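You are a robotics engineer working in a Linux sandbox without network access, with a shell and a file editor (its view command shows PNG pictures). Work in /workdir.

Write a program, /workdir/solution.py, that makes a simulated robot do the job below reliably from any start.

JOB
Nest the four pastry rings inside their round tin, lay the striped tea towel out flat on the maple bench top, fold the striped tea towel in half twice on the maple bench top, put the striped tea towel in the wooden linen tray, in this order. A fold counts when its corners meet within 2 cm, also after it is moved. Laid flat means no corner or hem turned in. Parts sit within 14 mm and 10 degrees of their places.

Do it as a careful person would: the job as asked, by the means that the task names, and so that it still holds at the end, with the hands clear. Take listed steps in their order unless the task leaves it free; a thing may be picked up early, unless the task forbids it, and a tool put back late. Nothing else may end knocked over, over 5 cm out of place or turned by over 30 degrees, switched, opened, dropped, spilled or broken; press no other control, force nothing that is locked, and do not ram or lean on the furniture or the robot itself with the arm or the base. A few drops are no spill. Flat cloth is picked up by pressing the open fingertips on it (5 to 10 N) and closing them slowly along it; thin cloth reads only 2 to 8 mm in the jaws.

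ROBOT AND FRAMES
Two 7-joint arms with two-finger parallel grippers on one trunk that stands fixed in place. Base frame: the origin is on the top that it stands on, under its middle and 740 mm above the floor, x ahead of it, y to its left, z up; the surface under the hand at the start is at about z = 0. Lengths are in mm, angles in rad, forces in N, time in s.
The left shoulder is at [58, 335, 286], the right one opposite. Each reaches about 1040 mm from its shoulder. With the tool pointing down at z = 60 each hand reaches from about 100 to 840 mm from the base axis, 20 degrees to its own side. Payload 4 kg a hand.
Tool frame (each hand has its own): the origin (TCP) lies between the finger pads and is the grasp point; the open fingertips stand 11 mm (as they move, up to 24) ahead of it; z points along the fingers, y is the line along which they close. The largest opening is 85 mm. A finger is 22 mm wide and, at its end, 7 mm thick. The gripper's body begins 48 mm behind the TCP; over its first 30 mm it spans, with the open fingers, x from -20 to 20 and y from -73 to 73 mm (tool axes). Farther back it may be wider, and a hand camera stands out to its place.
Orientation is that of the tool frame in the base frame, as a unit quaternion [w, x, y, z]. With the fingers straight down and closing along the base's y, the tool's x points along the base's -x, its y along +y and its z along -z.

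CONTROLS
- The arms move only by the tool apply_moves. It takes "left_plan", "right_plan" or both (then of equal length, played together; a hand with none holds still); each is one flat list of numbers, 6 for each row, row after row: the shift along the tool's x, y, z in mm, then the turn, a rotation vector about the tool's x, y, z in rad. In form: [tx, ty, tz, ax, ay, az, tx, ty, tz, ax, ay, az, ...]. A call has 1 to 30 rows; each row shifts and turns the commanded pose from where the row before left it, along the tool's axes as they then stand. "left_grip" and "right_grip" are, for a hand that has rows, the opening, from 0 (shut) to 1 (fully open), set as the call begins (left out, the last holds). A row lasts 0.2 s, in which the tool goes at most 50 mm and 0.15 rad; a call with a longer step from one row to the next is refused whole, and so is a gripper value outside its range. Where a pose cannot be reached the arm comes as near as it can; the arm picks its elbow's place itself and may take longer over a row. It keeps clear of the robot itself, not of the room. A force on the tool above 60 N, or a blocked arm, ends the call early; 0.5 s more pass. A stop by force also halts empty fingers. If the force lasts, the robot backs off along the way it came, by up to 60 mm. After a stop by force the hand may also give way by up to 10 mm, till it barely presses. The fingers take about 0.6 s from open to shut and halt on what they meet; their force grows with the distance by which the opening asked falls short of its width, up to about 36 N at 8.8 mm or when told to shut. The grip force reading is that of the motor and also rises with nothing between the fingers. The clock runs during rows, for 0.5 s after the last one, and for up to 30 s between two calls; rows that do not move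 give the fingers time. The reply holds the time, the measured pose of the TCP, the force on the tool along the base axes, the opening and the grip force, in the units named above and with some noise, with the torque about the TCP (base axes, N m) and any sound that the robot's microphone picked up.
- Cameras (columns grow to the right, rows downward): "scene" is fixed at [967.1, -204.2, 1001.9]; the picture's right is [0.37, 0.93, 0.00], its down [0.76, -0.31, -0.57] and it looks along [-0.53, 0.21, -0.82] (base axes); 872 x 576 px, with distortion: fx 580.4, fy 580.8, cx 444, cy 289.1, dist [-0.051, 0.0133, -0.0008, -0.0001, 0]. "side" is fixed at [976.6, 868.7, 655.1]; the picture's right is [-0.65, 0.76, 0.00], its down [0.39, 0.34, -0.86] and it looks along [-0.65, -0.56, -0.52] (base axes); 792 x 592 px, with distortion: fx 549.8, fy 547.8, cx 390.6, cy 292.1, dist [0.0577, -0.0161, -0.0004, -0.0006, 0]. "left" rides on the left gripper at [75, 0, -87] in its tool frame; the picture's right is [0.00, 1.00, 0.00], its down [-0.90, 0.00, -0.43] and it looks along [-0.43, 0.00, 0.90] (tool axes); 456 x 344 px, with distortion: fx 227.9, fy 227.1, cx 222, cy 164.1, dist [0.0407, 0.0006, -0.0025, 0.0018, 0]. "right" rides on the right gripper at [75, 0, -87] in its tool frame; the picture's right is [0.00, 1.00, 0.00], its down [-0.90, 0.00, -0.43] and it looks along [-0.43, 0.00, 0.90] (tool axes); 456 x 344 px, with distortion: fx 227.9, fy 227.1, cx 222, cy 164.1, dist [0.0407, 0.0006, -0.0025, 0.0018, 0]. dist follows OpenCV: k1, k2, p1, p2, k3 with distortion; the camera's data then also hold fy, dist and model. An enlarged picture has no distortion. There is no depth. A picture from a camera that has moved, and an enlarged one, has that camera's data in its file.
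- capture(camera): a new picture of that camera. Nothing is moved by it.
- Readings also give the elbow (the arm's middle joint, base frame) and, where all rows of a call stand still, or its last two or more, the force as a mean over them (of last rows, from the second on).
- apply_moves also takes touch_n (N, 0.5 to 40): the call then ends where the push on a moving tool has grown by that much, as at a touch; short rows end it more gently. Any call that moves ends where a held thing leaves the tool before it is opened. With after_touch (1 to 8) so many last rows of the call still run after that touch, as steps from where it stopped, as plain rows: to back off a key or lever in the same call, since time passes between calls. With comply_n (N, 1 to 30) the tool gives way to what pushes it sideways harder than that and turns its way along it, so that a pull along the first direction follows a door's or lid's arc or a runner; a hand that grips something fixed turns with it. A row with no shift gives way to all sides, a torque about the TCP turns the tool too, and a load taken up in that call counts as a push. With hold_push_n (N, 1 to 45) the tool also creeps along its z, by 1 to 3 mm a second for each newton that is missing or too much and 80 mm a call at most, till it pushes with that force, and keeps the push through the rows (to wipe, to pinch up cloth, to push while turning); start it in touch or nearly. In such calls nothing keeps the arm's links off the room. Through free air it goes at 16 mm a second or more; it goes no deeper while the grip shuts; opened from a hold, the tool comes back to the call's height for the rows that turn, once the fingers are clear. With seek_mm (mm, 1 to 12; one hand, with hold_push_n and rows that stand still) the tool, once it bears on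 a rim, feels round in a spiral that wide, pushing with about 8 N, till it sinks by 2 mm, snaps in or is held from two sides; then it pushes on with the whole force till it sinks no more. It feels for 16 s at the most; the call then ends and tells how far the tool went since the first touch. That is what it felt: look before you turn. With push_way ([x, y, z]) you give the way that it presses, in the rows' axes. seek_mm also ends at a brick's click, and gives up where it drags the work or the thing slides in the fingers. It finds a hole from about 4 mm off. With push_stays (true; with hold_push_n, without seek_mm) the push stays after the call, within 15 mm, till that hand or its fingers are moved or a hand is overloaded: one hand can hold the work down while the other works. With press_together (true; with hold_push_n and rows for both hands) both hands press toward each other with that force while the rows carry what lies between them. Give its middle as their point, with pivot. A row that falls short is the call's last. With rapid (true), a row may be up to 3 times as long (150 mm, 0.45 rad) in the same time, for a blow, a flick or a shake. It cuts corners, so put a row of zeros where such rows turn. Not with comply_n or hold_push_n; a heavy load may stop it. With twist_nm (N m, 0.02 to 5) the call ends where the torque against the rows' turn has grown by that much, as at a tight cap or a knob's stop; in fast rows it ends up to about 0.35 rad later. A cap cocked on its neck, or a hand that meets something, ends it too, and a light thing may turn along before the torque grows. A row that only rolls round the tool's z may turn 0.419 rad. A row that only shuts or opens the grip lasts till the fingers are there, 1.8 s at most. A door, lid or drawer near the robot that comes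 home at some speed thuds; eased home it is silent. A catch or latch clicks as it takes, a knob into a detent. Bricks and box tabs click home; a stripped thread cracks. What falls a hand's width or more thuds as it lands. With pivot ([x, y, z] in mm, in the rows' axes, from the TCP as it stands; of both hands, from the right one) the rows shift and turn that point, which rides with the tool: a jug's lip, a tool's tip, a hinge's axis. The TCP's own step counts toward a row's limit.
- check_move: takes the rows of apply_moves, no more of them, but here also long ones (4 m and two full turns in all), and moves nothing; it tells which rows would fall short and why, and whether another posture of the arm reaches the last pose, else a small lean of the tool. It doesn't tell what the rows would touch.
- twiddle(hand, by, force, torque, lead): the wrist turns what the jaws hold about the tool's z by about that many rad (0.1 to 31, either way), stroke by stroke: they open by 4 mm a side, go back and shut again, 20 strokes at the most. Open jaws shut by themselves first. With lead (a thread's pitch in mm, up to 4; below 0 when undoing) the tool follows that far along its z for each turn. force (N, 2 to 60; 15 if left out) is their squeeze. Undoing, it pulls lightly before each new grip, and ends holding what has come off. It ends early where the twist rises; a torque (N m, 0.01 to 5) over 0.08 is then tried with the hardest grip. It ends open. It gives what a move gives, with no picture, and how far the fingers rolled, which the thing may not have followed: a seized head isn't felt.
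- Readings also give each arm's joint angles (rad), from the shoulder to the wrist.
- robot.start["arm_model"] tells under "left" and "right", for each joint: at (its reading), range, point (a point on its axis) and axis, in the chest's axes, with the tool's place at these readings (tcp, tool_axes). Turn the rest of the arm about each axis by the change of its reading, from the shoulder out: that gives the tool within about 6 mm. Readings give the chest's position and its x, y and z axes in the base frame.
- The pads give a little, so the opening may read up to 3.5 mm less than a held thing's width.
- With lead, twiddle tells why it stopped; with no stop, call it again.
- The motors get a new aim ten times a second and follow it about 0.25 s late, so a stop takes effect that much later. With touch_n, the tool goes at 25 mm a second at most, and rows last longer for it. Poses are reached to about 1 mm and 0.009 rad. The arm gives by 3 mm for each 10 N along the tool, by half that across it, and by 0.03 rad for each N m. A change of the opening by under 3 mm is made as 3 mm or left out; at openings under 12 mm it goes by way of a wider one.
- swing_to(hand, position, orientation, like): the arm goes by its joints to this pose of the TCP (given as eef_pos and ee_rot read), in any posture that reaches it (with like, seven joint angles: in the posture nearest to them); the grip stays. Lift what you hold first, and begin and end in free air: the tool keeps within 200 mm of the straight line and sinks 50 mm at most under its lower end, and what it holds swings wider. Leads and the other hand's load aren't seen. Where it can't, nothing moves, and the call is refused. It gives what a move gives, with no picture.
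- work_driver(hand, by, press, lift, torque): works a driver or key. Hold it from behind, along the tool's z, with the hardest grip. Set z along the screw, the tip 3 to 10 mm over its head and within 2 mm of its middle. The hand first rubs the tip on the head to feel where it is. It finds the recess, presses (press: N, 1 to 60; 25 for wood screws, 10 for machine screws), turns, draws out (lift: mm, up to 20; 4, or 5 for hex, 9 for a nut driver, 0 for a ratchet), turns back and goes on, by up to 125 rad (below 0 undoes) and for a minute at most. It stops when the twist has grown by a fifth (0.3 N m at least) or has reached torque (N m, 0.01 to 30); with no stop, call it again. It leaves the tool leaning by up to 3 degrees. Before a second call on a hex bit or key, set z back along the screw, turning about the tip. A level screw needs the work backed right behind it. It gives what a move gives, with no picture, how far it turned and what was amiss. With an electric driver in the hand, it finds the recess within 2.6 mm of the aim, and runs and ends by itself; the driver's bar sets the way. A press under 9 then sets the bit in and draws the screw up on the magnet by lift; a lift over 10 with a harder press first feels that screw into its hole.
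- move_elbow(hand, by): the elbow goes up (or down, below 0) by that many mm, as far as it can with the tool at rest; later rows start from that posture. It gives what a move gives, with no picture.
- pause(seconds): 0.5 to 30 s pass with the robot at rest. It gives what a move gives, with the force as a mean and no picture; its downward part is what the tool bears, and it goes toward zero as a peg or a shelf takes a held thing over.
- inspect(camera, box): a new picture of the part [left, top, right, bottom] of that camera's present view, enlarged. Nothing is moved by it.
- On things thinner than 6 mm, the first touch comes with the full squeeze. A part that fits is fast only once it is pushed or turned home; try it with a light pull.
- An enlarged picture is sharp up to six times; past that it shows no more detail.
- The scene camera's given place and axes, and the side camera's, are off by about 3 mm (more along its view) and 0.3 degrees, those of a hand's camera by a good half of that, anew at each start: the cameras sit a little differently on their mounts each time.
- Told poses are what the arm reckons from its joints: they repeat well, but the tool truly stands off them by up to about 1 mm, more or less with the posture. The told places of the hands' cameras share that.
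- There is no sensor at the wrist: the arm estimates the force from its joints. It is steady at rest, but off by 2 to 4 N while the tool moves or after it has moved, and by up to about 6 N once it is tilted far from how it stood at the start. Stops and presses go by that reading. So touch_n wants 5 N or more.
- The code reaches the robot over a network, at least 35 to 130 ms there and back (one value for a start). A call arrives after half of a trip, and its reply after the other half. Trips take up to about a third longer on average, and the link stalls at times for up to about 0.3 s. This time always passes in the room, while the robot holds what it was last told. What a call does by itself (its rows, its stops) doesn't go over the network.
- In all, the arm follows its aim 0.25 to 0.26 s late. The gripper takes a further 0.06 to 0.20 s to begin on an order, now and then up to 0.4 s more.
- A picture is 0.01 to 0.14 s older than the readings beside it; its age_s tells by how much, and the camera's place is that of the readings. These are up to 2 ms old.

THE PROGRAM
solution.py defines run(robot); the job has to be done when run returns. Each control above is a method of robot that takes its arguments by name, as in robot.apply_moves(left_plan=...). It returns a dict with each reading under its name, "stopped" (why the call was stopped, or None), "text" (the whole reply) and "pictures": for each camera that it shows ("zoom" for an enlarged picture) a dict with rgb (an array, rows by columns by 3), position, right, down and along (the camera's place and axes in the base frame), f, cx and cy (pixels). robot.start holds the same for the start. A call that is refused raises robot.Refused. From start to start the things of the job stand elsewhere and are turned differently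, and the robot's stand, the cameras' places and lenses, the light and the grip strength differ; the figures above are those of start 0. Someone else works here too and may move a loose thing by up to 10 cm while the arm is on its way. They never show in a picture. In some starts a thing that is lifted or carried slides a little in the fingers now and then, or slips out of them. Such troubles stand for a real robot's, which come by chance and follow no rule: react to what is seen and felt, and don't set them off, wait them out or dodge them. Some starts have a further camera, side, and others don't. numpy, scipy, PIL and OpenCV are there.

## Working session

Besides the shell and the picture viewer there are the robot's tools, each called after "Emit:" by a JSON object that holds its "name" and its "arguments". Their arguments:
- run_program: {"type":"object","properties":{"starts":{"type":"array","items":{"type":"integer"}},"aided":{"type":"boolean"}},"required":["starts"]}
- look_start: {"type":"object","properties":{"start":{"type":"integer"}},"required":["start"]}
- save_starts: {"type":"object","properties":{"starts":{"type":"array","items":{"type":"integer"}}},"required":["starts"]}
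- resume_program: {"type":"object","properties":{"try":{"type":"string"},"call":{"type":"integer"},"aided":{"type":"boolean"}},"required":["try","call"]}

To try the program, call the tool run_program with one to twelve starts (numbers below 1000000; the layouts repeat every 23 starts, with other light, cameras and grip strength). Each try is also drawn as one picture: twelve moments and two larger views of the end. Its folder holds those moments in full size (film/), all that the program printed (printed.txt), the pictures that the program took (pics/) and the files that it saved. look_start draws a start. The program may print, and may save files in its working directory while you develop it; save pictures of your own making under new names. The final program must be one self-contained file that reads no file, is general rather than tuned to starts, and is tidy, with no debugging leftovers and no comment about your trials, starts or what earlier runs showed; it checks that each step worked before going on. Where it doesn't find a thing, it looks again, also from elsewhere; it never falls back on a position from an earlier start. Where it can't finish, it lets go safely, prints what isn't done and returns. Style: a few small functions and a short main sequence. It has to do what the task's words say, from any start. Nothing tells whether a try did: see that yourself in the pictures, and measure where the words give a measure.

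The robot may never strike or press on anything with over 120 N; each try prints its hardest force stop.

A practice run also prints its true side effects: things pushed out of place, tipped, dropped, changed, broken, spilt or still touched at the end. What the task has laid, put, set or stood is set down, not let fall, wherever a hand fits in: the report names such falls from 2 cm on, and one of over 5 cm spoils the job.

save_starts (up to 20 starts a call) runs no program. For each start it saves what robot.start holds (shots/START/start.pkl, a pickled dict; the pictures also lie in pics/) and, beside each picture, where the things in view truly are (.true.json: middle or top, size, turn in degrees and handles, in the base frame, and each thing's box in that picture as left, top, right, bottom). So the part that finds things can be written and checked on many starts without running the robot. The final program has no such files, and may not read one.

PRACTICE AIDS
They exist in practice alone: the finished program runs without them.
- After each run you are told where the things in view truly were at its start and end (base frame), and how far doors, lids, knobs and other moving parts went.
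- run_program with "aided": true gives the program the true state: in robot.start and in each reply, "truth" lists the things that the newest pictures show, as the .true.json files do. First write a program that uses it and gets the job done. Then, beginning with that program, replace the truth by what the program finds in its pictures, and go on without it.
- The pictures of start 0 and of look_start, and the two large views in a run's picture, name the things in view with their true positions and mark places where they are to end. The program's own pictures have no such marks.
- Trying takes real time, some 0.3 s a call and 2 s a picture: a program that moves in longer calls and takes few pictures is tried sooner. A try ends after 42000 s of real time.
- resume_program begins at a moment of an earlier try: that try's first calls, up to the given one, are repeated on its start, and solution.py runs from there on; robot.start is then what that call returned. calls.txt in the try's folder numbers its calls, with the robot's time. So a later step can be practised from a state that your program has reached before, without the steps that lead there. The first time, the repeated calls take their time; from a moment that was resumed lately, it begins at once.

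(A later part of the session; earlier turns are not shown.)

```bash
cd /workdir; cat src/50_towel.py
```

```text
# ---------------------------------------------------------------- handling cloth

Pinch = namedtuple("Pinch", "opening force thinnest thickest")  # with the openings that tell of a good hold

CORNER_PINCHES = (Pinch(56, 8, 1.75, 7), Pinch(62, 10, 1.4, 7))
TOP_PINCHES = (Pinch(28, 8, 1.2, 7), Pinch(36, 8, 1.2, 7), Pinch(48, 8, 1.2, 7))  # a low ridge has one layer only
SHEET_PINCH = Pinch(42, 8, 1.4, 7)
CORNER_INSET = 42


def level_lean(hand, at, yaw):
    """The lean that the arm needs at a place on the bench, taken so that both fingertips stay level."""
    out = at - SHOULDERS[hand][:2]
    share = heading(yaw) @ unit(out)
    return heading(yaw) * least_lean(norm(out), 0) / np.copysign(max(abs(share), 0.5), share)


def bear_down(bot, hands, opening, force):
    """Push until each hand bears on the cloth with this force, or sinks no more."""
    for _ in range(4):
        before = {hand: bot.pose(hand).at[2] for hand in hands}
        bot.grip(dict.fromkeys(hands, opening), 5, hold_push_n=force)
        if all(bot.load(hand) > force - 2 or bot.pose(hand).at[2] > before[hand] - 0.5 for hand in hands):
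            return


def press(bot, spots, opening, force, height=6):
    """Set the open fingertips on cloth that lies so high, and press; spots give each hand's place and yaw."""
    bot.follow({hand: [fingertips(hand, at, 80, yaw, opening)]
                + [fingertips(hand, at, z, yaw, opening, level_lean(hand, at, yaw)) for z in (height + 14, height)]
                for hand, (at, yaw) in spots.items()}, grips=dict.fromkeys(spots, opening))
    bear_down(bot, spots, opening, force)


def work_fingers(bot, stills, first, last, force):
    """Close or open the fingers slowly along the cloth; each hand's `still` points to a finger that stays put."""
    openings = np.linspace(first, last, 1 + max(5, int(np.ceil(abs(first - last) / 9.5))))
    for before, after in zip(openings, openings[1:]):
        ways = {hand: [shifted(bot.pose(hand), at_height(still, 0) * (before - after) / 2)]
                for hand, still in stills.items()}
        bot.send(bot.route(ways, 48), dict.fromkeys(stills, after), hold_push_n=force)


def shut_and_lift(bot, hands, kind):
    """Gives the hands without a good hold."""
    bot.grip(dict.fromkeys(hands, 0))
    for _ in range(2):
        jammed = [hand for hand in hands if bot.opening(hand) > kind.thickest]
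        if jammed:
            bot.shift(dict.fromkeys(jammed, 2 * UP), grips={hand: bot.opening(hand) + 5 for hand in jammed})
            bot.grip(dict.fromkeys(jammed, 0))
    bot.shift(dict.fromkeys(hands, 18 * UP))
    return [hand for hand in hands if not bot.has_cloth(hand) or bot.opening(hand) < kind.thinnest]


def gather(bot, hands, kind):
    """Push up a ridge between the pressing fingers and take it; gives the hands without a good hold."""
    work_fingers(bot, dict.fromkeys(hands, (0, 0)), kind.opening, max(kind.thickest, 9), kind.force)
    bot.shift(dict.fromkeys(hands, 5 * UP))
    return shut_and_lift(bot, hands, kind)


def pinch(bot, spots, kind, height=6):
    press(bot, spots, kind.opening, kind.force, height)
    return gather(bot, list(spots), kind)


def unpinch(bot, stills, opening):
    """Stroke the ridges flat that the lowered fingers hold, and let go."""
    bear_down(bot, stills, 0, 8)
    work_fingers(bot, stills, 4, opening, 8)
    bot.shift(dict.fromkeys(stills, 70 * UP))


def pinch_corners(bot, corners, kinds=CORNER_PINCHES, inset=CORNER_INSET, height=6):
    """Take corners, each given with its direction into the cloth; the fingers close along that."""
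    for deeper, kind in zip((0, 12, 6), kinds):
        empty = pinch(bot, {hand: (tip + (inset + deeper) * inward, bearing(inward) - SIDE[hand] * np.pi / 2)
                            for hand, (tip, inward) in corners.items()}, kind, height)
        corners = {hand: corners[hand] for hand in empty}
        if not corners:
            return
    raise Trouble("the fingers did not get hold of a corner of the towel")


def carry(bot, hold, way, step=48, rest=0):
    """Move hands as one through places, heights and turns; the hold gives each hand's offset and yaw."""
    bot.follow({hand: [fingertips(hand, at + rotated(offset, turn), z, yaw + turn) for at, z, turn in way]
                for hand, (offset, yaw) in hold.items()}, step, rest=rest)
    if not all(map(bot.has_cloth, hold)):
        raise Trouble("the towel slipped out of the fingers")


def release(bot, hands, opening=40):
    bot.grip(dict.fromkeys(hands, opening))
    bot.shift(dict.fromkeys(hands, 70 * UP), 25)


def abreast(span, splay=0.0):
    """The hold of hands side by side, turned so that the cloth leads off forward (splay above 0) or backward."""
    return {hand: (np.array([0, SIDE[hand] * span / 2]), -np.pi + SIDE[hand] * splay) for hand in HANDS}


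def spots_of(hold, at, turn=0.0):
    return {hand: (at + rotated(offset, turn), yaw + turn) for hand, (offset, yaw) in hold.items()}


def stretch(bot, at, z, splay, least, most):
    """Draw the hands apart until the cloth between them is taut; gives their span."""
    def span():
        return norm(tips_of(bot.pose("left")) - tips_of(bot.pose("right")))

    carry(bot, abreast(min(span() - 10, least), splay), [(at, z, 0)])
    stopped = bot.shift({hand: [0, SIDE[hand] * (most - span()) / 2, 0] for hand in HANDS}, 3.5, touch_n=6)
    if stopped and "as much as was asked" not in stopped:
        raise Trouble(stopped)
    return span() - 6


def slide_cloth(bot, stages, opening=40, height=6):
    """Press on cloth with both hands and slide it along; each stage gives the hands' places and yaws."""
    press(bot, stages[0], opening, 8, height)
    ways = {hand: [fingertips(hand, at, tips_of(bot.pose(hand), opening)[2], yaw, opening, level_lean(hand, at, yaw))
                   for at, yaw in (spots[hand] for spots in stages[1:])] for hand in HANDS}
    bot.send(bot.route(ways, 8), hold_push_n=8)
    bot.shift(dict.fromkeys(HANDS, 8 * UP))
    release(bot, HANDS, opening + 10)


def see_towel(bot, hand, at, distance=480, size=(400, 640), z=2, others=None):
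    """The towel from above; the view widens and moves on if it isn't there."""
    others = [other for other in HANDS if other != hand] if others is None else others
    for aside in (0, 150, -150):
        cloth = find_cloth(look_down(bot, hand, np.add(at, (0, aside)), distance, size, others), z)
        if cloth:
            return cloth
        distance, size = 520, (500, 800)
    raise Trouble("the towel is nowhere to be seen")


def set_cloth_down(bot, y):
    """Lower what the hands still hold onto the free stretch of the bench, and let go of it."""
    for _ in range(2):
        tips = {hand: tips_of(bot.pose(hand)) for hand in HANDS if bot.has_cloth(hand)}
        if tips:
            with suppress(Trouble):
                bot.park([hand for hand in HANDS if hand not in tips])
            middle = np.mean(list(tips.values()), 0)
            hold = {hand: (0.95 * (tips[hand] - middle)[:2], lean_and_yaw(hand, bot.pose(hand))[1]) for hand in tips}
            with suppress(Trouble):
                carry(bot, hold, [(middle[:2], max(middle[2], 240), 0), ((340, y), 240, 0), ((470, y), 25, 0)], 35)
                release(bot, hold)
    for hand in filter(bot.has_cloth, HANDS):
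        with suppress(Trouble):
            bot.feel(hand, (25 - tips_of(bot.pose(hand))[2]) * UP, 5)
        release(bot, [hand])
    with suppress(Trouble):
        bot.park(HANDS)


# ---------------------------------------------------------------- spreading the towel

FLAT_X = BENCH_FRONT - 16 - TOWEL_SHORT / 2  # the middle of the flat towel


def trail(bot, holder, y):
    """Let the towel hang from one hand and draw it across the bench; gives its tail, which is always a corner."""
    hold, side = {holder: (np.zeros(2), -np.pi)}, SIDE[holder]
    end = np.array([400, y + 215 * side])
    for lower in (0, 130, 230):
        way = [((x, y + aside * side), z - lower, 0)
               for x, aside, z in ((420, -185, 555), (410, -30, 420), (400, 120, 310), (400, 215, 290))]
        carry(bot, hold, [((430, y + 30 * side), 330, 0), way[0]], rest=3)
        carry(bot, hold, way[1:], rest=1)
        cloth = find_cloth(look_down(bot, OTHER[holder], (410, y - 110 * side), 300, (260, 300)), 2)
        if cloth and norm(cloth.outline - end).max() > 200:
            tip, inward = cloth_tip(cloth, norm(cloth.outline - end))
            return tip, unit(inward + unit(end - tip))
        bot.park([OTHER[holder]])
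    raise Trouble("the towel hangs in a bundle")


def take_diagonal(bot, y):
    """Pass the towel from hand to hand by its tail until the hands hold opposite corners; gives their span."""
    holder = next(filter(bot.has_cloth, HANDS))
    try:
        for kinds in [CORNER_PINCHES] * 2 + [TOP_PINCHES] * 6:
            if bot.has_cloth(OTHER[holder]):
                release(bot, [OTHER[holder]])
            bot.park([OTHER[holder]])
            pinch_corners(bot, {OTHER[holder]: trail(bot, holder, y)}, kinds, CORNER_INSET - 4)
            span = stretch(bot, (360, y - 10), 320, 0, 380, 490)
            if span > 360:
                return span
            holder = OTHER[holder]
        raise Trouble("the towel stays tangled")
    except Trouble:
        set_cloth_down(bot, y)
        raise


def take_long_hem(bot, span, y):
    """Lay the towel down as two flaps behind its diagonal, and move one hand on to the upper flap's corner."""
    hold = abreast(span - 14)
    carry(bot, hold, [((260, y - 10), 315, 0)], rest=4)
    carry(bot, hold, [((x, y - 10), z, 0) for x, z in ((290, 240), (430, 120), (530, 50))], 35)
    overlap = np.array([450, y - 10])
    flaps = find_cloth(bot.look("scene", at_height(rect_outline(Rect(overlap, 0, (300, 400))), 10)), 10)
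    hand = "left" if flaps and np.prod(stripe_direction(flaps, overlap, 55)) < 0 else "right"
    carry(bot, {hand: hold[hand]}, [((530, y - 10 - 20 * SIDE[hand]), 25, 0)])
    release(bot, [hand])
    cloth = see_towel(bot, hand, (370, y - 10 + 60 * SIDE[hand]), 400, (340, 400), others=())
    pinch_corners(bot, {hand: cloth_tip(cloth, cloth.outline @ unit([-1, 0.35 * SIDE[hand]]))})


def lay_inward(bot, y):
    """Draw the towel in over the bench's edge, which smooths its far part, and set the held corners down."""
    hold = abreast(stretch(bot, (420, y), 330, np.pi / 4, 350, 430), np.pi / 4)
    carry(bot, hold, [((620, y), 320, 0)], rest=2)
    carry(bot, hold, [((x, y), z, 0) for x, z in ((610, 180), (450, 60), (315, 40), (325, 6))], 35)
    unpinch(bot, {hand: heading(-SIDE[hand] * np.pi / 4) for hand in HANDS}, 62)


def corner_of(sheet, k):
    corner = sheet.corners[k]
    return corner, unit(unit(sheet.hems[k] - corner) + unit(sheet.hems[k - 1] - corner))


def lay_outward(bot, y):
    """Draw the towel outward until the held corners hang free beyond the bench's edge."""
    hold = abreast(stretch(bot, (420, y), 330, -np.pi / 4, 350, 430), -np.pi / 4)
    carry(bot, hold, [((220, y), 335, 0)], rest=3)
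    carry(bot, hold, [((x, y), z, 0) for x, z in ((330, 275), (440, 160), (550, 50), (BENCH_FRONT + 25, 8))], 35)
    release(bot, HANDS)


def draw_into_place(bot, sheet, y):
    """Slide the towel by its near part, pressing well behind a hem that may be turned in."""
    near, turn = sheet.corners[1:3].mean(0), bearing(sheet.corners[1] - sheet.corners[2]) - np.pi / 2
    inset = 32 if sheet.missing[1:3].max() < 10 else 55
    slide_cloth(bot, [spots_of(abreast(320), near + inset * heading(turn), turn),
                      spots_of(abreast(328), (FLAT_X - TOWEL_SHORT / 2 + inset, y))])


def smooth_corner(bot, sheet, k):
    """Stroke a pleat out of a corner by opening the fingers over it."""
    hand, (corner, inward), missing = HANDS[k // 2], corner_of(sheet, k), min(sheet.missing[k], 22)
    press(bot, {hand: (corner + (missing + 33) * inward, easy_yaw(hand, corner, bearing(inward) + np.pi / 2))}, 36, 7)
    work_fingers(bot, {hand: inward}, 36, 52 + missing, 7)
    bot.shift({hand: 60 * UP})


def lies_open(sheet):
    """Whether the towel lies as one sheet, with its length across the bench."""
    return (cloth_area(sheet.cloth) > 0.58 * TOWEL_LONG * TOWEL_SHORT and all(side_lengths(sheet) > (200, 390) * 2)
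            and abs(stripe_direction(sheet.cloth, sheet.hems.mean(0), 100)[1]) > 0.9)


def lies_square(sheet, size, slack):
    return (max(sheet.missing.max(), raggedness(sheet) - 2) < slack
            and np.abs(side_lengths(sheet) - np.tile(size, 2)).max() < slack + 3)


def lies_flat(sheet):
    """Whether no corner is turned in, and no hem in its middle either."""
    size = np.array([TOWEL_SHORT, TOWEL_LONG])
    return lies_square(sheet, size, 10) and all(norm(sheet.hems[[1, 0]] - sheet.hems[[3, 2]]) > size - (5, 9))


def is_whole(sheet, hem, slack):
    """Whether a long hem shows its full length and both its corners."""
    return side_lengths(sheet)[hem] > TOWEL_LONG - 20 and sheet.missing[[hem, hem - 3]].max() < slack


def lay_anew(bot, sheet, y):
    """Take the open towel by a long hem that is whole, and draw it out behind that."""
    if is_whole(sheet, 3, 9):
        pinch_corners(bot, {"left": corner_of(sheet, 0), "right": corner_of(sheet, 3)})
        lay_outward(bot, y)
    else:
        pinch_corners(bot, {"left": corner_of(sheet, 1), "right": corner_of(sheet, 2)})
        lay_inward(bot, y)


def spread_towel(bot, y):
    """Gives the towel once it lies flat in its place."""
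    draws, relays, strokes = 2, 1, 1
    while bot.has_time():
        if any(map(bot.has_cloth, HANDS)):
            take_long_hem(bot, take_diagonal(bot, y), y)
            lay_inward(bot, y)
            draws, relays, strokes = 2, 1, 0
        sheet = fit_sheet(see_towel(bot, "left", (FLAT_X, y)))
        is_open, is_flat = lies_open(sheet), lies_flat(sheet)
        overhangs = np.any((sheet.corners[[0, 3], 0] > BENCH_FRONT - 3) & (side_lengths(sheet)[::2] < TOWEL_SHORT - 6))
        if is_open and draws and (overhangs or is_flat and norm(sheet.hems.mean(0) - (FLAT_X, y)) > 30):
            draw_into_place(bot, sheet, y)
            draws -= 1
        elif is_open and is_flat:
            return sheet
        elif is_open and strokes and 8 < sheet.missing.max() < 25:
            smooth_corner(bot, sheet, np.argmax(sheet.missing))
            strokes -= 1
        elif is_open and relays and (is_whole(sheet, 3, 9) or is_whole(sheet, 1, 12)):
            lay_anew(bot, sheet, y)
            draws, relays, strokes = 2, relays - 1, 1
        else:
            pinch_corners(bot, {"left": free_corner(sheet.cloth, y)})
    raise Trouble("the towel would not lie flat")


# ---------------------------------------------------------------- folding the towel

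DOUBLED_SIZE, FOLDED_SIZE = (TOWEL_SHORT + 3, TOWEL_LONG / 2), (TOWEL_SHORT / 2 + 2, TOWEL_LONG / 2 + 3)
FIRST_FOLD_BIAS = (0, -3.2)  # the upper layer tends to come out longer
SECOND_FOLD_BIAS = (0, -4)  # the top corner is aimed between those under it
OVERHANG = 34


class Misfold(Trouble):
    """The corners of a fold do not meet; the topmost of them is the one to take the towel up by."""

    def __init__(self, text, corner):
        super().__init__(text)
        self.corner = corner


def stripe_inset(sheet):
    """How far the flat towel's first stripe runs from its far hem, which ends up on top of both folds."""
    near, far = sheet.hems[[1, 3]]
    return first_stripe(sheet.cloth, far, unit(near - far)) - (norm(far - near) - TOWEL_SHORT) / 2 - 1


def top_shortfall(sheet, k, stripe):
    """How far the top layer ends short of those under it at corner k, as its stripe tells."""
    beside = sheet.corners[k] + 30 * unit(sheet.corners[k - 1] - sheet.corners[k])
    return first_stripe(sheet.cloth, beside, unit(sheet.corners[k - 3] - sheet.corners[k])) - stripe


def hold_along(a, b, insets):
    """The middle between the left hand near a and the right one near b, and their hold on a ridge that joins them."""
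    a, b, yaw = a + insets[0] * unit(b - a), b + insets[1] * unit(a - b), bearing(a - b) - np.pi
    return (a + b) / 2, {"left": ((a - b) / 2, yaw), "right": ((b - a) / 2, yaw)}


def fold_across(bot, sheet, y):
    """Lift the towel by the line between its long hems' middles, and lay it down doubled while drawing it left."""
    middle, length = np.array([FLAT_X, y]), TOWEL_LONG / 2
    far, near = sheet.hems[[3, 1]] + FIRST_FOLD_BIAS
    at, hold = hold_along(far, near, (18, 18))
    if pinch(bot, spots_of(hold, at), SHEET_PINCH):
        raise Trouble("the fingers did not get hold of the towel's middle")
    carry(bot, hold, [(at, 0.7 * length, 0)], 30)
    way = [(middle + (0, length / 2 - 10 - behind), z, -bearing(far - near))
           for behind, z in ((length + 35, length + 20), (length + 25, length), (25, 22), (0, 9))]
    carry(bot, hold, way[:1], 35, rest=4)
    carry(bot, hold, way[1:], 25)
    release(bot, hold, 24)
    sheet = fit_sheet(see_towel(bot, "left", middle, 480, (400, 340), 5))
    if not lies_square(sheet, DOUBLED_SIZE, 12):
        raise Misfold("the corners of the first fold do not meet", corner_of(sheet, 2))
    return sheet


def edge_grip(hand, at, z, roll=0.0, lean=1.15, turn=0.0):
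    """The pose that holds cloth by its faces from the hand's own side, rolled this far toward the robot."""
    side, swivel = SIDE[hand], 0.25 - roll / 28
    inward = rotated((0, -side), turn - side * swivel)
    return fingertips(hand, at, z, turn - np.pi - side * (roll + swivel), 0, lean * inward)


def edge_places(bot, y, length):
    """Where each hand can take the towel's overhanging end, and the like place at its near end."""
    corners, places = fit_sheet(see_towel(bot, "left", (430, y), 480, (400, 340), 5)).corners, {}
    for hand, (far, near) in zip(HANDS, corners[[[0, 1], [3, 2]]]):
        out, reach = unit(far - near), BENCH_FRONT + 17 - near[0]
        if not 4 < length - reach < 36:
            raise Trouble("the towel did not slide to the bench's edge")
        places[hand] = [near + along * out - (0, SIDE[hand] * 24) for along in (reach, length - reach)]
    return places


def withdraw(bot, opening):
    """Let go of an edge, with room for the lower fingers, and draw them out from under it."""
    bot.follow({hand: [shifted(bot.pose(hand), opening / 5 * UP)] for hand in HANDS}, 2,
               dict.fromkeys(HANDS, opening), rest=1)
    backs = {hand: shifted(bot.pose(hand), -40 * bot.pose(hand).axes[:, 2]) for hand in HANDS}
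    bot.follow({hand: [back, shifted(back, 70 * UP)] for hand, back in backs.items()}, 15)


def underhand(hand, at, z, opening):
    """The edge grip that has its lower fingertip at this place."""
    tcp, axes = edge_grip(hand, at, z)
    return Pose(tcp + axes @ (0, np.sign(axes[2, 1]) * opening / 2, tip_length(0) - tip_length(opening)), axes)


def take_overhang(bot, places):
    """Take all layers by their faces beyond the bench's edge; the lower fingers first stroke out their droop."""
    def go(way, opening, step):
        bot.follow({hand: [underhand(hand, at + (out, SIDE[hand] * aside), z, opening) for out, aside, z in way]
                    for hand, (at, _) in places.items()}, step, dict.fromkeys(HANDS, opening))

    go([(10, 60, 60), (10, 60, -38)], 62, 48)
    go([(0, 0, -38), (0, 0, -30), (16, 5, 0), (0, 0, 0)], 62, 9)
    for opening in (40, 20, 8):
        go([(0, 0, 0)], opening, 12)
    bot.grip(dict.fromkeys(HANDS, 0))
    if not all(map(bot.has_cloth, HANDS)):
        withdraw(bot, 40)
        raise Trouble("the fingers did not get hold of the towel's edge")


def pat_corners(bot, hand, sheet, k, height):
    """Press down the stacked corners, of which the topmost tends to stand up."""
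    corner, inward = corner_of(sheet, k)
    for at in (corner + 20 * inward, corner + 7 * inward):
        press(bot, {hand: (at, easy_yaw(hand, at, bearing(inward) + np.pi / 2))}, 4, 8, height=height)
        bot.shift({hand: 25 * UP})


def see_folded(bot, y):
    return fit_sheet(see_towel(bot, "left", (360, y), 350, (280, 360), 7))


def fold_along(bot, sheet, y, stripe):
    """Slide the far hems over the bench's edge, take both layers there and turn them over onto the near corners."""
    far, turn = sheet.corners[[0, 3]].mean(0), bearing(sheet.hems[3] - sheet.hems[1])
    slide_cloth(bot, [spots_of(abreast(170), far - 55 * heading(turn), turn),
                      spots_of(abreast(170), (BENCH_FRONT + OVERHANG - 55, y))])
    places = edge_places(bot, y, side_lengths(sheet)[::2].mean())
    take_overhang(bot, places)
    bot.follow({hand: [edge_grip(hand, far + (near + SECOND_FOLD_BIAS - far) * (1 - np.cos(np.pi * t)) / 2,
                                 3 + 15 * t + 108 * np.sin(np.pi * t), 2.8 * t, 1.15 - 0.3 * t)
                       for t in np.arange(1, 9) / 8] for hand, (far, near) in places.items()}, 25)
    withdraw(bot, 24)
    pat_corners(bot, "left", see_folded(bot, y), 2, 10)
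    sheet = see_folded(bot, y)
    if not (lies_square(sheet, FOLDED_SIZE, 11) and -5 < top_shortfall(sheet, 2, stripe) < 17):
        raise Misfold("the corners of the second fold do not meet", corner_of(sheet, 2))
    return sheet


# ---------------------------------------------------------------- the towel into the tray

def turn_to_edge(bot, sheet, y):
    """Slide the folded towel round by a quarter turn, until the end with its corners overhangs the bench's edge."""
    length, turn = side_lengths(sheet)[1::2].mean(), bearing(sheet.hems[0] - sheet.hems[2]) - np.pi / 2
    hold = {"left": (np.array([0, 136]), -np.pi), "right": (np.zeros(2), -1.5 * np.pi)}
    start, goal = sheet.hems[2] + rotated((0, 55), turn), np.array([BENCH_FRONT + OVERHANG - 55, y])
    way = [(start + (goal - start) * (np.sin(t * np.pi / 2), t ** 1.5), turn + (np.pi / 2 - turn) * t)
           for t in np.linspace(0, 1, 6)]
    slide_cloth(bot, [spots_of(hold, *stage) for stage in way], 56, height=10)
    return edge_places(bot, y, length)


def move_folded(bot, places, tray):
    """Let the towel hang from its corners' end, and draw it in over the tray's near wall."""
    (left, behind), (right, _) = places.values()
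    at, span, end = (left + right) / 2, norm(left - right) - 8, norm(left - behind) / 2 - 8
    way = [(at - (back, 0), z, roll, 1.15, 0) for back, z, roll in ((30, 85, 0.5), (95, 165, 1.1), (170, 270, 1.4))]
    way += [(tray.at + ahead * heading(tray.angle), z, roll, lean, tray.angle)
            for ahead, z, roll, lean in ((-172, 270, 1.4, 1), (-170, 240, 1.4, 1), (-110, 218, 1.2, 1),
                                         (end - 24, 48, 0.4, 0.85), (end, TRAY_FLOOR + 19, 0.2, 0.8))]
    for part in (way[:4], way[4:]):
        bot.follow({hand: [edge_grip(hand, at + rotated((0, SIDE[hand] * span / 2), turn), z, roll, lean, turn)
                           for at, z, roll, lean, turn in part] for hand in HANDS}, 25, rest=3)
        if not all(map(bot.has_cloth, HANDS)):
            raise Trouble("the towel slipped out of the fingers")


def nudge(bot, sheet, shift, turn):
    """Press on the folded towel near the side that is to lead, and slide it by a shift and a turn about its middle."""
    middle, yaw = sheet.hems.mean(0), bearing(sheet.hems[1] - sheet.hems[3])
    lead = 45 * unit(shift)
    press(bot, {"right": (middle + lead, yaw)}, 60, 8, height=TRAY_FLOOR + 10)
    pose = bot.pose("right")
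    travel = shift + 2 * unit(shift) + rotated(lead, turn) - lead
    goal = Pose(pose.at + at_height(travel, 0), turned(turn * UP) @ pose.axes)
    bot.send(bot.route({"right": [goal]}, 5), hold_push_n=8)
    bot.shift({"right": 70 * UP}, 25)


def see_in_tray(bot):
    bot.park(["left"])
    tray = measure_tray(bot)
    return tray, fit_sheet(see_towel(bot, "right", tray.at, 400, (340, 340), TRAY_FLOOR + 7))


def lay_in_tray(bot, sheet, y, tray, stripe):
    places = turn_to_edge(bot, sheet, y)
    take_overhang(bot, places)
    move_folded(bot, places, tray)
    withdraw(bot, 36)
    pat_corners(bot, "right", see_in_tray(bot)[1], 3, TRAY_FLOOR + 10)
    for _ in range(4):
        tray, sheet = see_in_tray(bot)
        if not (lies_square(sheet, FOLDED_SIZE[::-1], 13) and -5 < top_shortfall(sheet, 3, stripe) < 18):
            raise Misfold("the towel did not stay folded in the tray", corner_of(sheet, 3))
        shift, turn = tray.at - sheet.hems.mean(0), tray.angle - bearing(sheet.hems[3] - sheet.hems[1])
        if norm(shift) < 9 and abs(turn) < 0.12:
            return
        nudge(bot, sheet, shift, turn)
    raise Trouble("the towel would not lie in the middle of the tray")


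def take_up_again(bot, bench, corner):
    """Lift a badly folded towel by its top corner, if that is known, and clear the bench for spreading it."""
    if corner:
        hand = "left" if bench.has_room else "right"
        bot.park([OTHER[hand]])
        pinch_corners(bot, {hand: corner}, TOP_PINCHES, height=TRAY_FLOOR + 6)
        carry(bot, {hand: (np.zeros(2), -np.pi)}, [(corner[0], 380, 0), ((420, bench.folding_y), 540, 0)])
    if not bench.has_room:
        set_cloth_down(bot, bench.folding_y)
        bench.make_room()


def put_towel_away(bot, bench):
    corner = None
    for tries_left in reversed(range(8)):
        try:
            take_up_again(bot, bench, corner)
            sheet = spread_towel(bot, bench.middle)
            stripe = stripe_inset(sheet)
            sheet = fold_across(bot, sheet, bench.folding_y)
            sheet = fold_along(bot, sheet, bench.folding_y, stripe)
            return lay_in_tray(bot, sheet, bench.folding_y, bench.bring_tray(), stripe)
        except Trouble as trouble:
            if not (tries_left and bot.has_time()):
                set_cloth_down(bot, bench.folding_y)
                raise
            print("Beginning again with the towel:", trouble)
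            corner = trouble.corner if isinstance(trouble, Misfold) else None
```

```bash
cd /workdir; cat src/10_head.py src/80_main.py src/45_tray.py
```

```text
"""Nest four pastry rings in their tin, then spread a tea towel, fold it twice and lay it in the tray.

Lengths are in mm and angles in rad, in the robot's base frame.
"""
from collections import namedtuple
from contextlib import suppress
from itertools import product, repeat, takewhile

import cv2
import numpy as np
from scipy import ndimage
from scipy.optimize import least_squares, minimize
from scipy.spatial.transform import Rotation

RINGS = {"red": 30, "yellow": 40, "green": 50, "blue": 60}  # diameters, in the order of nesting
RING_HEIGHT = 28
RIM_INSET = 1.6  # from a ring's outside to the middle of its fluted edge
TIN_DIAMETER, TIN_HEIGHT, TIN_FLOOR = 72, 14, 2.5
BOARD_SIZE, BOARD_HEIGHT = (270, 190), 10
TRAY_SIZE, TRAY_HEIGHT, TRAY_FLOOR = (320, 260), 30, 6
TOWEL_LONG, TOWEL_SHORT = 470, 330
BENCH_FRONT = 577
HANDS = ("left", "right")
UP = np.array([0.0, 0.0, 1.0])

Pose = namedtuple("Pose", "at axes")
Round = namedtuple("Round", "at axis")  # a ring's middle, or the middle of the tin's rim
Rect = namedtuple("Rect", "at angle size")  # size[0] lies along the angle


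class Trouble(Exception):
    """A step did not go as it should."""


# ---------------------------------------------------------------- geometry

def norm(v):
    return np.linalg.norm(v, axis=-1)


def unit(v):
    return np.asarray(v, float) / max(norm(v), 1e-9)


def heading(angle):
    return np.array([np.cos(angle), np.sin(angle)])


def bearing(v):
    return np.arctan2(v[1], v[0])


def across(v):
    return np.array([-v[1], v[0]])


def rotated(v, angle):
    return np.cos(angle) * np.asarray(v) + np.sin(angle) * across(v)


def at_height(xy, z):
    xy = np.asarray(xy, float)[..., :2]
    return np.concatenate([xy, np.full(xy.shape[:-1] + (1,), float(z))], -1)


def turned(vector):
    return Rotation.from_rotvec(vector).as_matrix()


def turn_onto(a, b):
    """The smallest rotation that takes direction a to direction b."""
    normal = np.cross(a, b)
    return turned(unit(normal) * np.arctan2(norm(normal), a @ b))


def tilt(axis):
    return np.arccos(min(abs(axis[2]), 1.0))


def downward(yaw=0.0, pitch=0.0):
    """Tool axes with the fingers down; at yaw 0 they close along y, with the camera toward the robot."""
    return turned(UP * yaw) @ np.diag([-1.0, 1.0, -1.0]) @ turned([0, pitch, 0])


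def circle(centre, axis, radius, count=60):
    angles = np.arange(count) * 2 * np.pi / count
    return centre + radius * at_height(heading(angles).T, 0) @ turn_onto(UP, axis).T


def ball(centre, radius):
    return np.concatenate([circle(centre, axis, radius, 16) for axis in np.eye(3)])


def rect_axes(rect):
    return np.array([heading(rect.angle), across(heading(rect.angle))])


def rect_corners(rect):
    signs = np.array([[1, 1], [-1, 1], [-1, -1], [1, -1]])
    return rect.at + (signs * rect.size / 2) @ rect_axes(rect)


def rect_outline(rect, count=30):
    corners = rect_corners(rect)
    return np.linspace(corners, np.roll(corners, -1, 0), count, endpoint=False).reshape(-1, 2)


def outside_by(rect, points):
    """How far points lie outside a rectangle; below 0 inside it."""
    beyond = np.abs((np.asarray(points)[..., :2] - rect.at) @ rect_axes(rect).T) - np.array(rect.size) / 2
    return norm(np.maximum(beyond, 0)) + np.minimum(beyond.max(-1), 0)


# ---------------------------------------------------------------- the job

def attempt(steps):
    """Take named steps in order; at the first that fails, print it and those after it as not done."""
    for number, step in enumerate(steps.values()):
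        try:
            step()
        except Trouble as trouble:
            print(f"Not done, because {trouble}:", "; ".join(list(steps)[number:]))
            return


def run(robot):
    bot = Bot(robot)
    bench = Bench(bot)
    attempt({"get ready": bot.calibrate,
             "nest the rings in their tin": lambda: nest_rings(bot),
             "lay the towel flat, fold it twice and put it in the tray": lambda: put_towel_away(bot, bench)})
    attempt({"slide the tray back to its place": bench.restore})
    attempt({"take the hands clear": lambda: bot.park(HANDS)})


# ---------------------------------------------------------------- the tray

TRAY_WALL = 8
EASY_Y = 105  # where across the bench both hands work best together
ROOM = TOWEL_LONG / 2 + np.array([38, 22, 50])  # wanted from the flat towel's middle to the tray, board and tin


def look_down(bot, hand, at, distance, size, others=()):
    """A picture of a stretch of the bench from above, with the other hands named taken out of the way."""
    tips = tips_of(view_pose(at_height(at, 0), distance, -np.pi))
    bot.rise([hand, *others], TRAVEL_HEIGHT)
    bot.unwind([hand, *others])
    ways = {other: [parked(other)] for other in others}
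    bot.follow({**ways, hand: [fingertips(hand, tips, tips[2], -np.pi)]}, grips={hand: MAX_OPENING}, rest=1)
    return bot.look(hand, at_height(rect_outline(Rect(np.asarray(at, float)[:2], 0, size)), 10))


def measure_wooden(bot, hand, finder, places):
    """The tray or the board, by a hand's camera."""
    for place in places:
        found = finder([look_down(bot, hand, place, 520, (460, 560))])
        if found:
            return found
    raise Trouble("the tray or the board is nowhere to be seen")


def measure_tray(bot):
    tray = measure_wooden(bot, "right", find_tray, [(380, -290), (380, -150), (420, -420)])
    return tray._replace(angle=(tray.angle + np.pi / 2) % np.pi - np.pi / 2)


def slide_tray(bot, tray, shift):
    """Take the tray by the middle of its left wall and slide it over the bench."""
    wall = tray.at + rect_axes(tray)[1] * (TRAY_SIZE[1] - TRAY_WALL) / 2
    nearest = norm(np.linspace(wall, wall + shift, 8) - SHOULDERS["right"][:2]).min()
    lean = 1.1 * least_lean(nearest, TRAY_HEIGHT) * rect_axes(tray)[0]
    bot.move("right", fingertips("right", wall, 90, tray.angle - np.pi, 30),
             fingertips("right", wall, TRAY_HEIGHT + 8, tray.angle - np.pi, 30, lean), grip=30)
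    if bot.feel("right", -22 * UP, 5):
        raise Trouble("the fingers met the tray's rim")
    bot.grip({"right": 0})
    held = TRAY_WALL - 4 < bot.opening("right") < TRAY_WALL + 3
    if held:
        bot.shift({"right": at_height(shift, 0)}, 15)
    bot.grip({"right": 24})
    bot.rise(["right"], TRAVEL_HEIGHT)
    if not held:
        raise Trouble("the fingers did not get hold of the tray")


def side_toward_towel(rect, sign):
    outline = rect_outline(rect)
    return sign * np.max(sign * outline[outline[:, 0] > BENCH_FRONT - TOWEL_SHORT - 30, 1])


class Bench:
    """The free stretch of the bench beside the tray, and how far the tray was slid to widen it."""

    def __init__(self, bot):
        self.bot, self.slid, self.middle, self.tray_aside, self.has_room = bot, np.zeros(2), EASY_Y, None, False

    @property
    def folding_y(self):
        return np.clip(EASY_Y, self.middle - 95, self.middle + 95)

    def move_tray(self, tray, shift):
        slide_tray(self.bot, tray, shift)
        moved = measure_tray(self.bot)
        self.slid = self.slid + (shift if norm(moved.at - tray.at - shift) > 25 else moved.at - tray.at)
        return moved

    def plan_room(self):
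        """Find a place for the tray that leaves room for the flat towel."""
        tin = survey_rings(self.bot, "red").tin
        board = measure_wooden(self.bot, "left", find_board, [(420, 440), (420, 300), (420, 560)])
        tray = measure_tray(self.bot)
        high = min(side_toward_towel(board, -1) - ROOM[1], tin[1] - TIN_DIAMETER / 2 - ROOM[2])
        spare = high - side_toward_towel(tray, 1) - ROOM[0]
        self.middle, self.tray_aside = high - max(spare, 0) / 2, tray.at
        if spare < -8:
            self.tray_aside = tray.at + (max(135 - rect_corners(tray)[:, 0].min(), 0), spare)
        return tray

    def slide_tray_to(self, tray, place, slack):
        for _ in range(3):
            if norm(place - tray.at) < slack:
                return tray
            try:
                tray = self.move_tray(tray, place - tray.at)
            except Trouble:
                tray = measure_tray(self.bot)
        raise Trouble("the tray would not slide")

    def make_room(self):
        tray = self.plan_room() if self.tray_aside is None else measure_tray(self.bot)
        self.slide_tray_to(tray, self.tray_aside, 12)
        self.has_room = True

    def bring_tray(self):
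        """Slide the tray beside the folded towel, where both hands can work in it."""
        self.has_room, tray = False, measure_tray(self.bot)
        y = min(self.folding_y, EASY_Y) - 335 + TRAY_SIZE[0] / 2 * min(np.sin(tray.angle), 0)
        return self.slide_tray_to(tray, np.array([400, y]), 20)

    def restore(self):
        for _ in range(3):
            if norm(self.slid) < 10:
                return
            with suppress(Trouble):
                self.move_tray(measure_tray(self.bot), -self.slid)
        raise Trouble("the tray is not back in its place")
```

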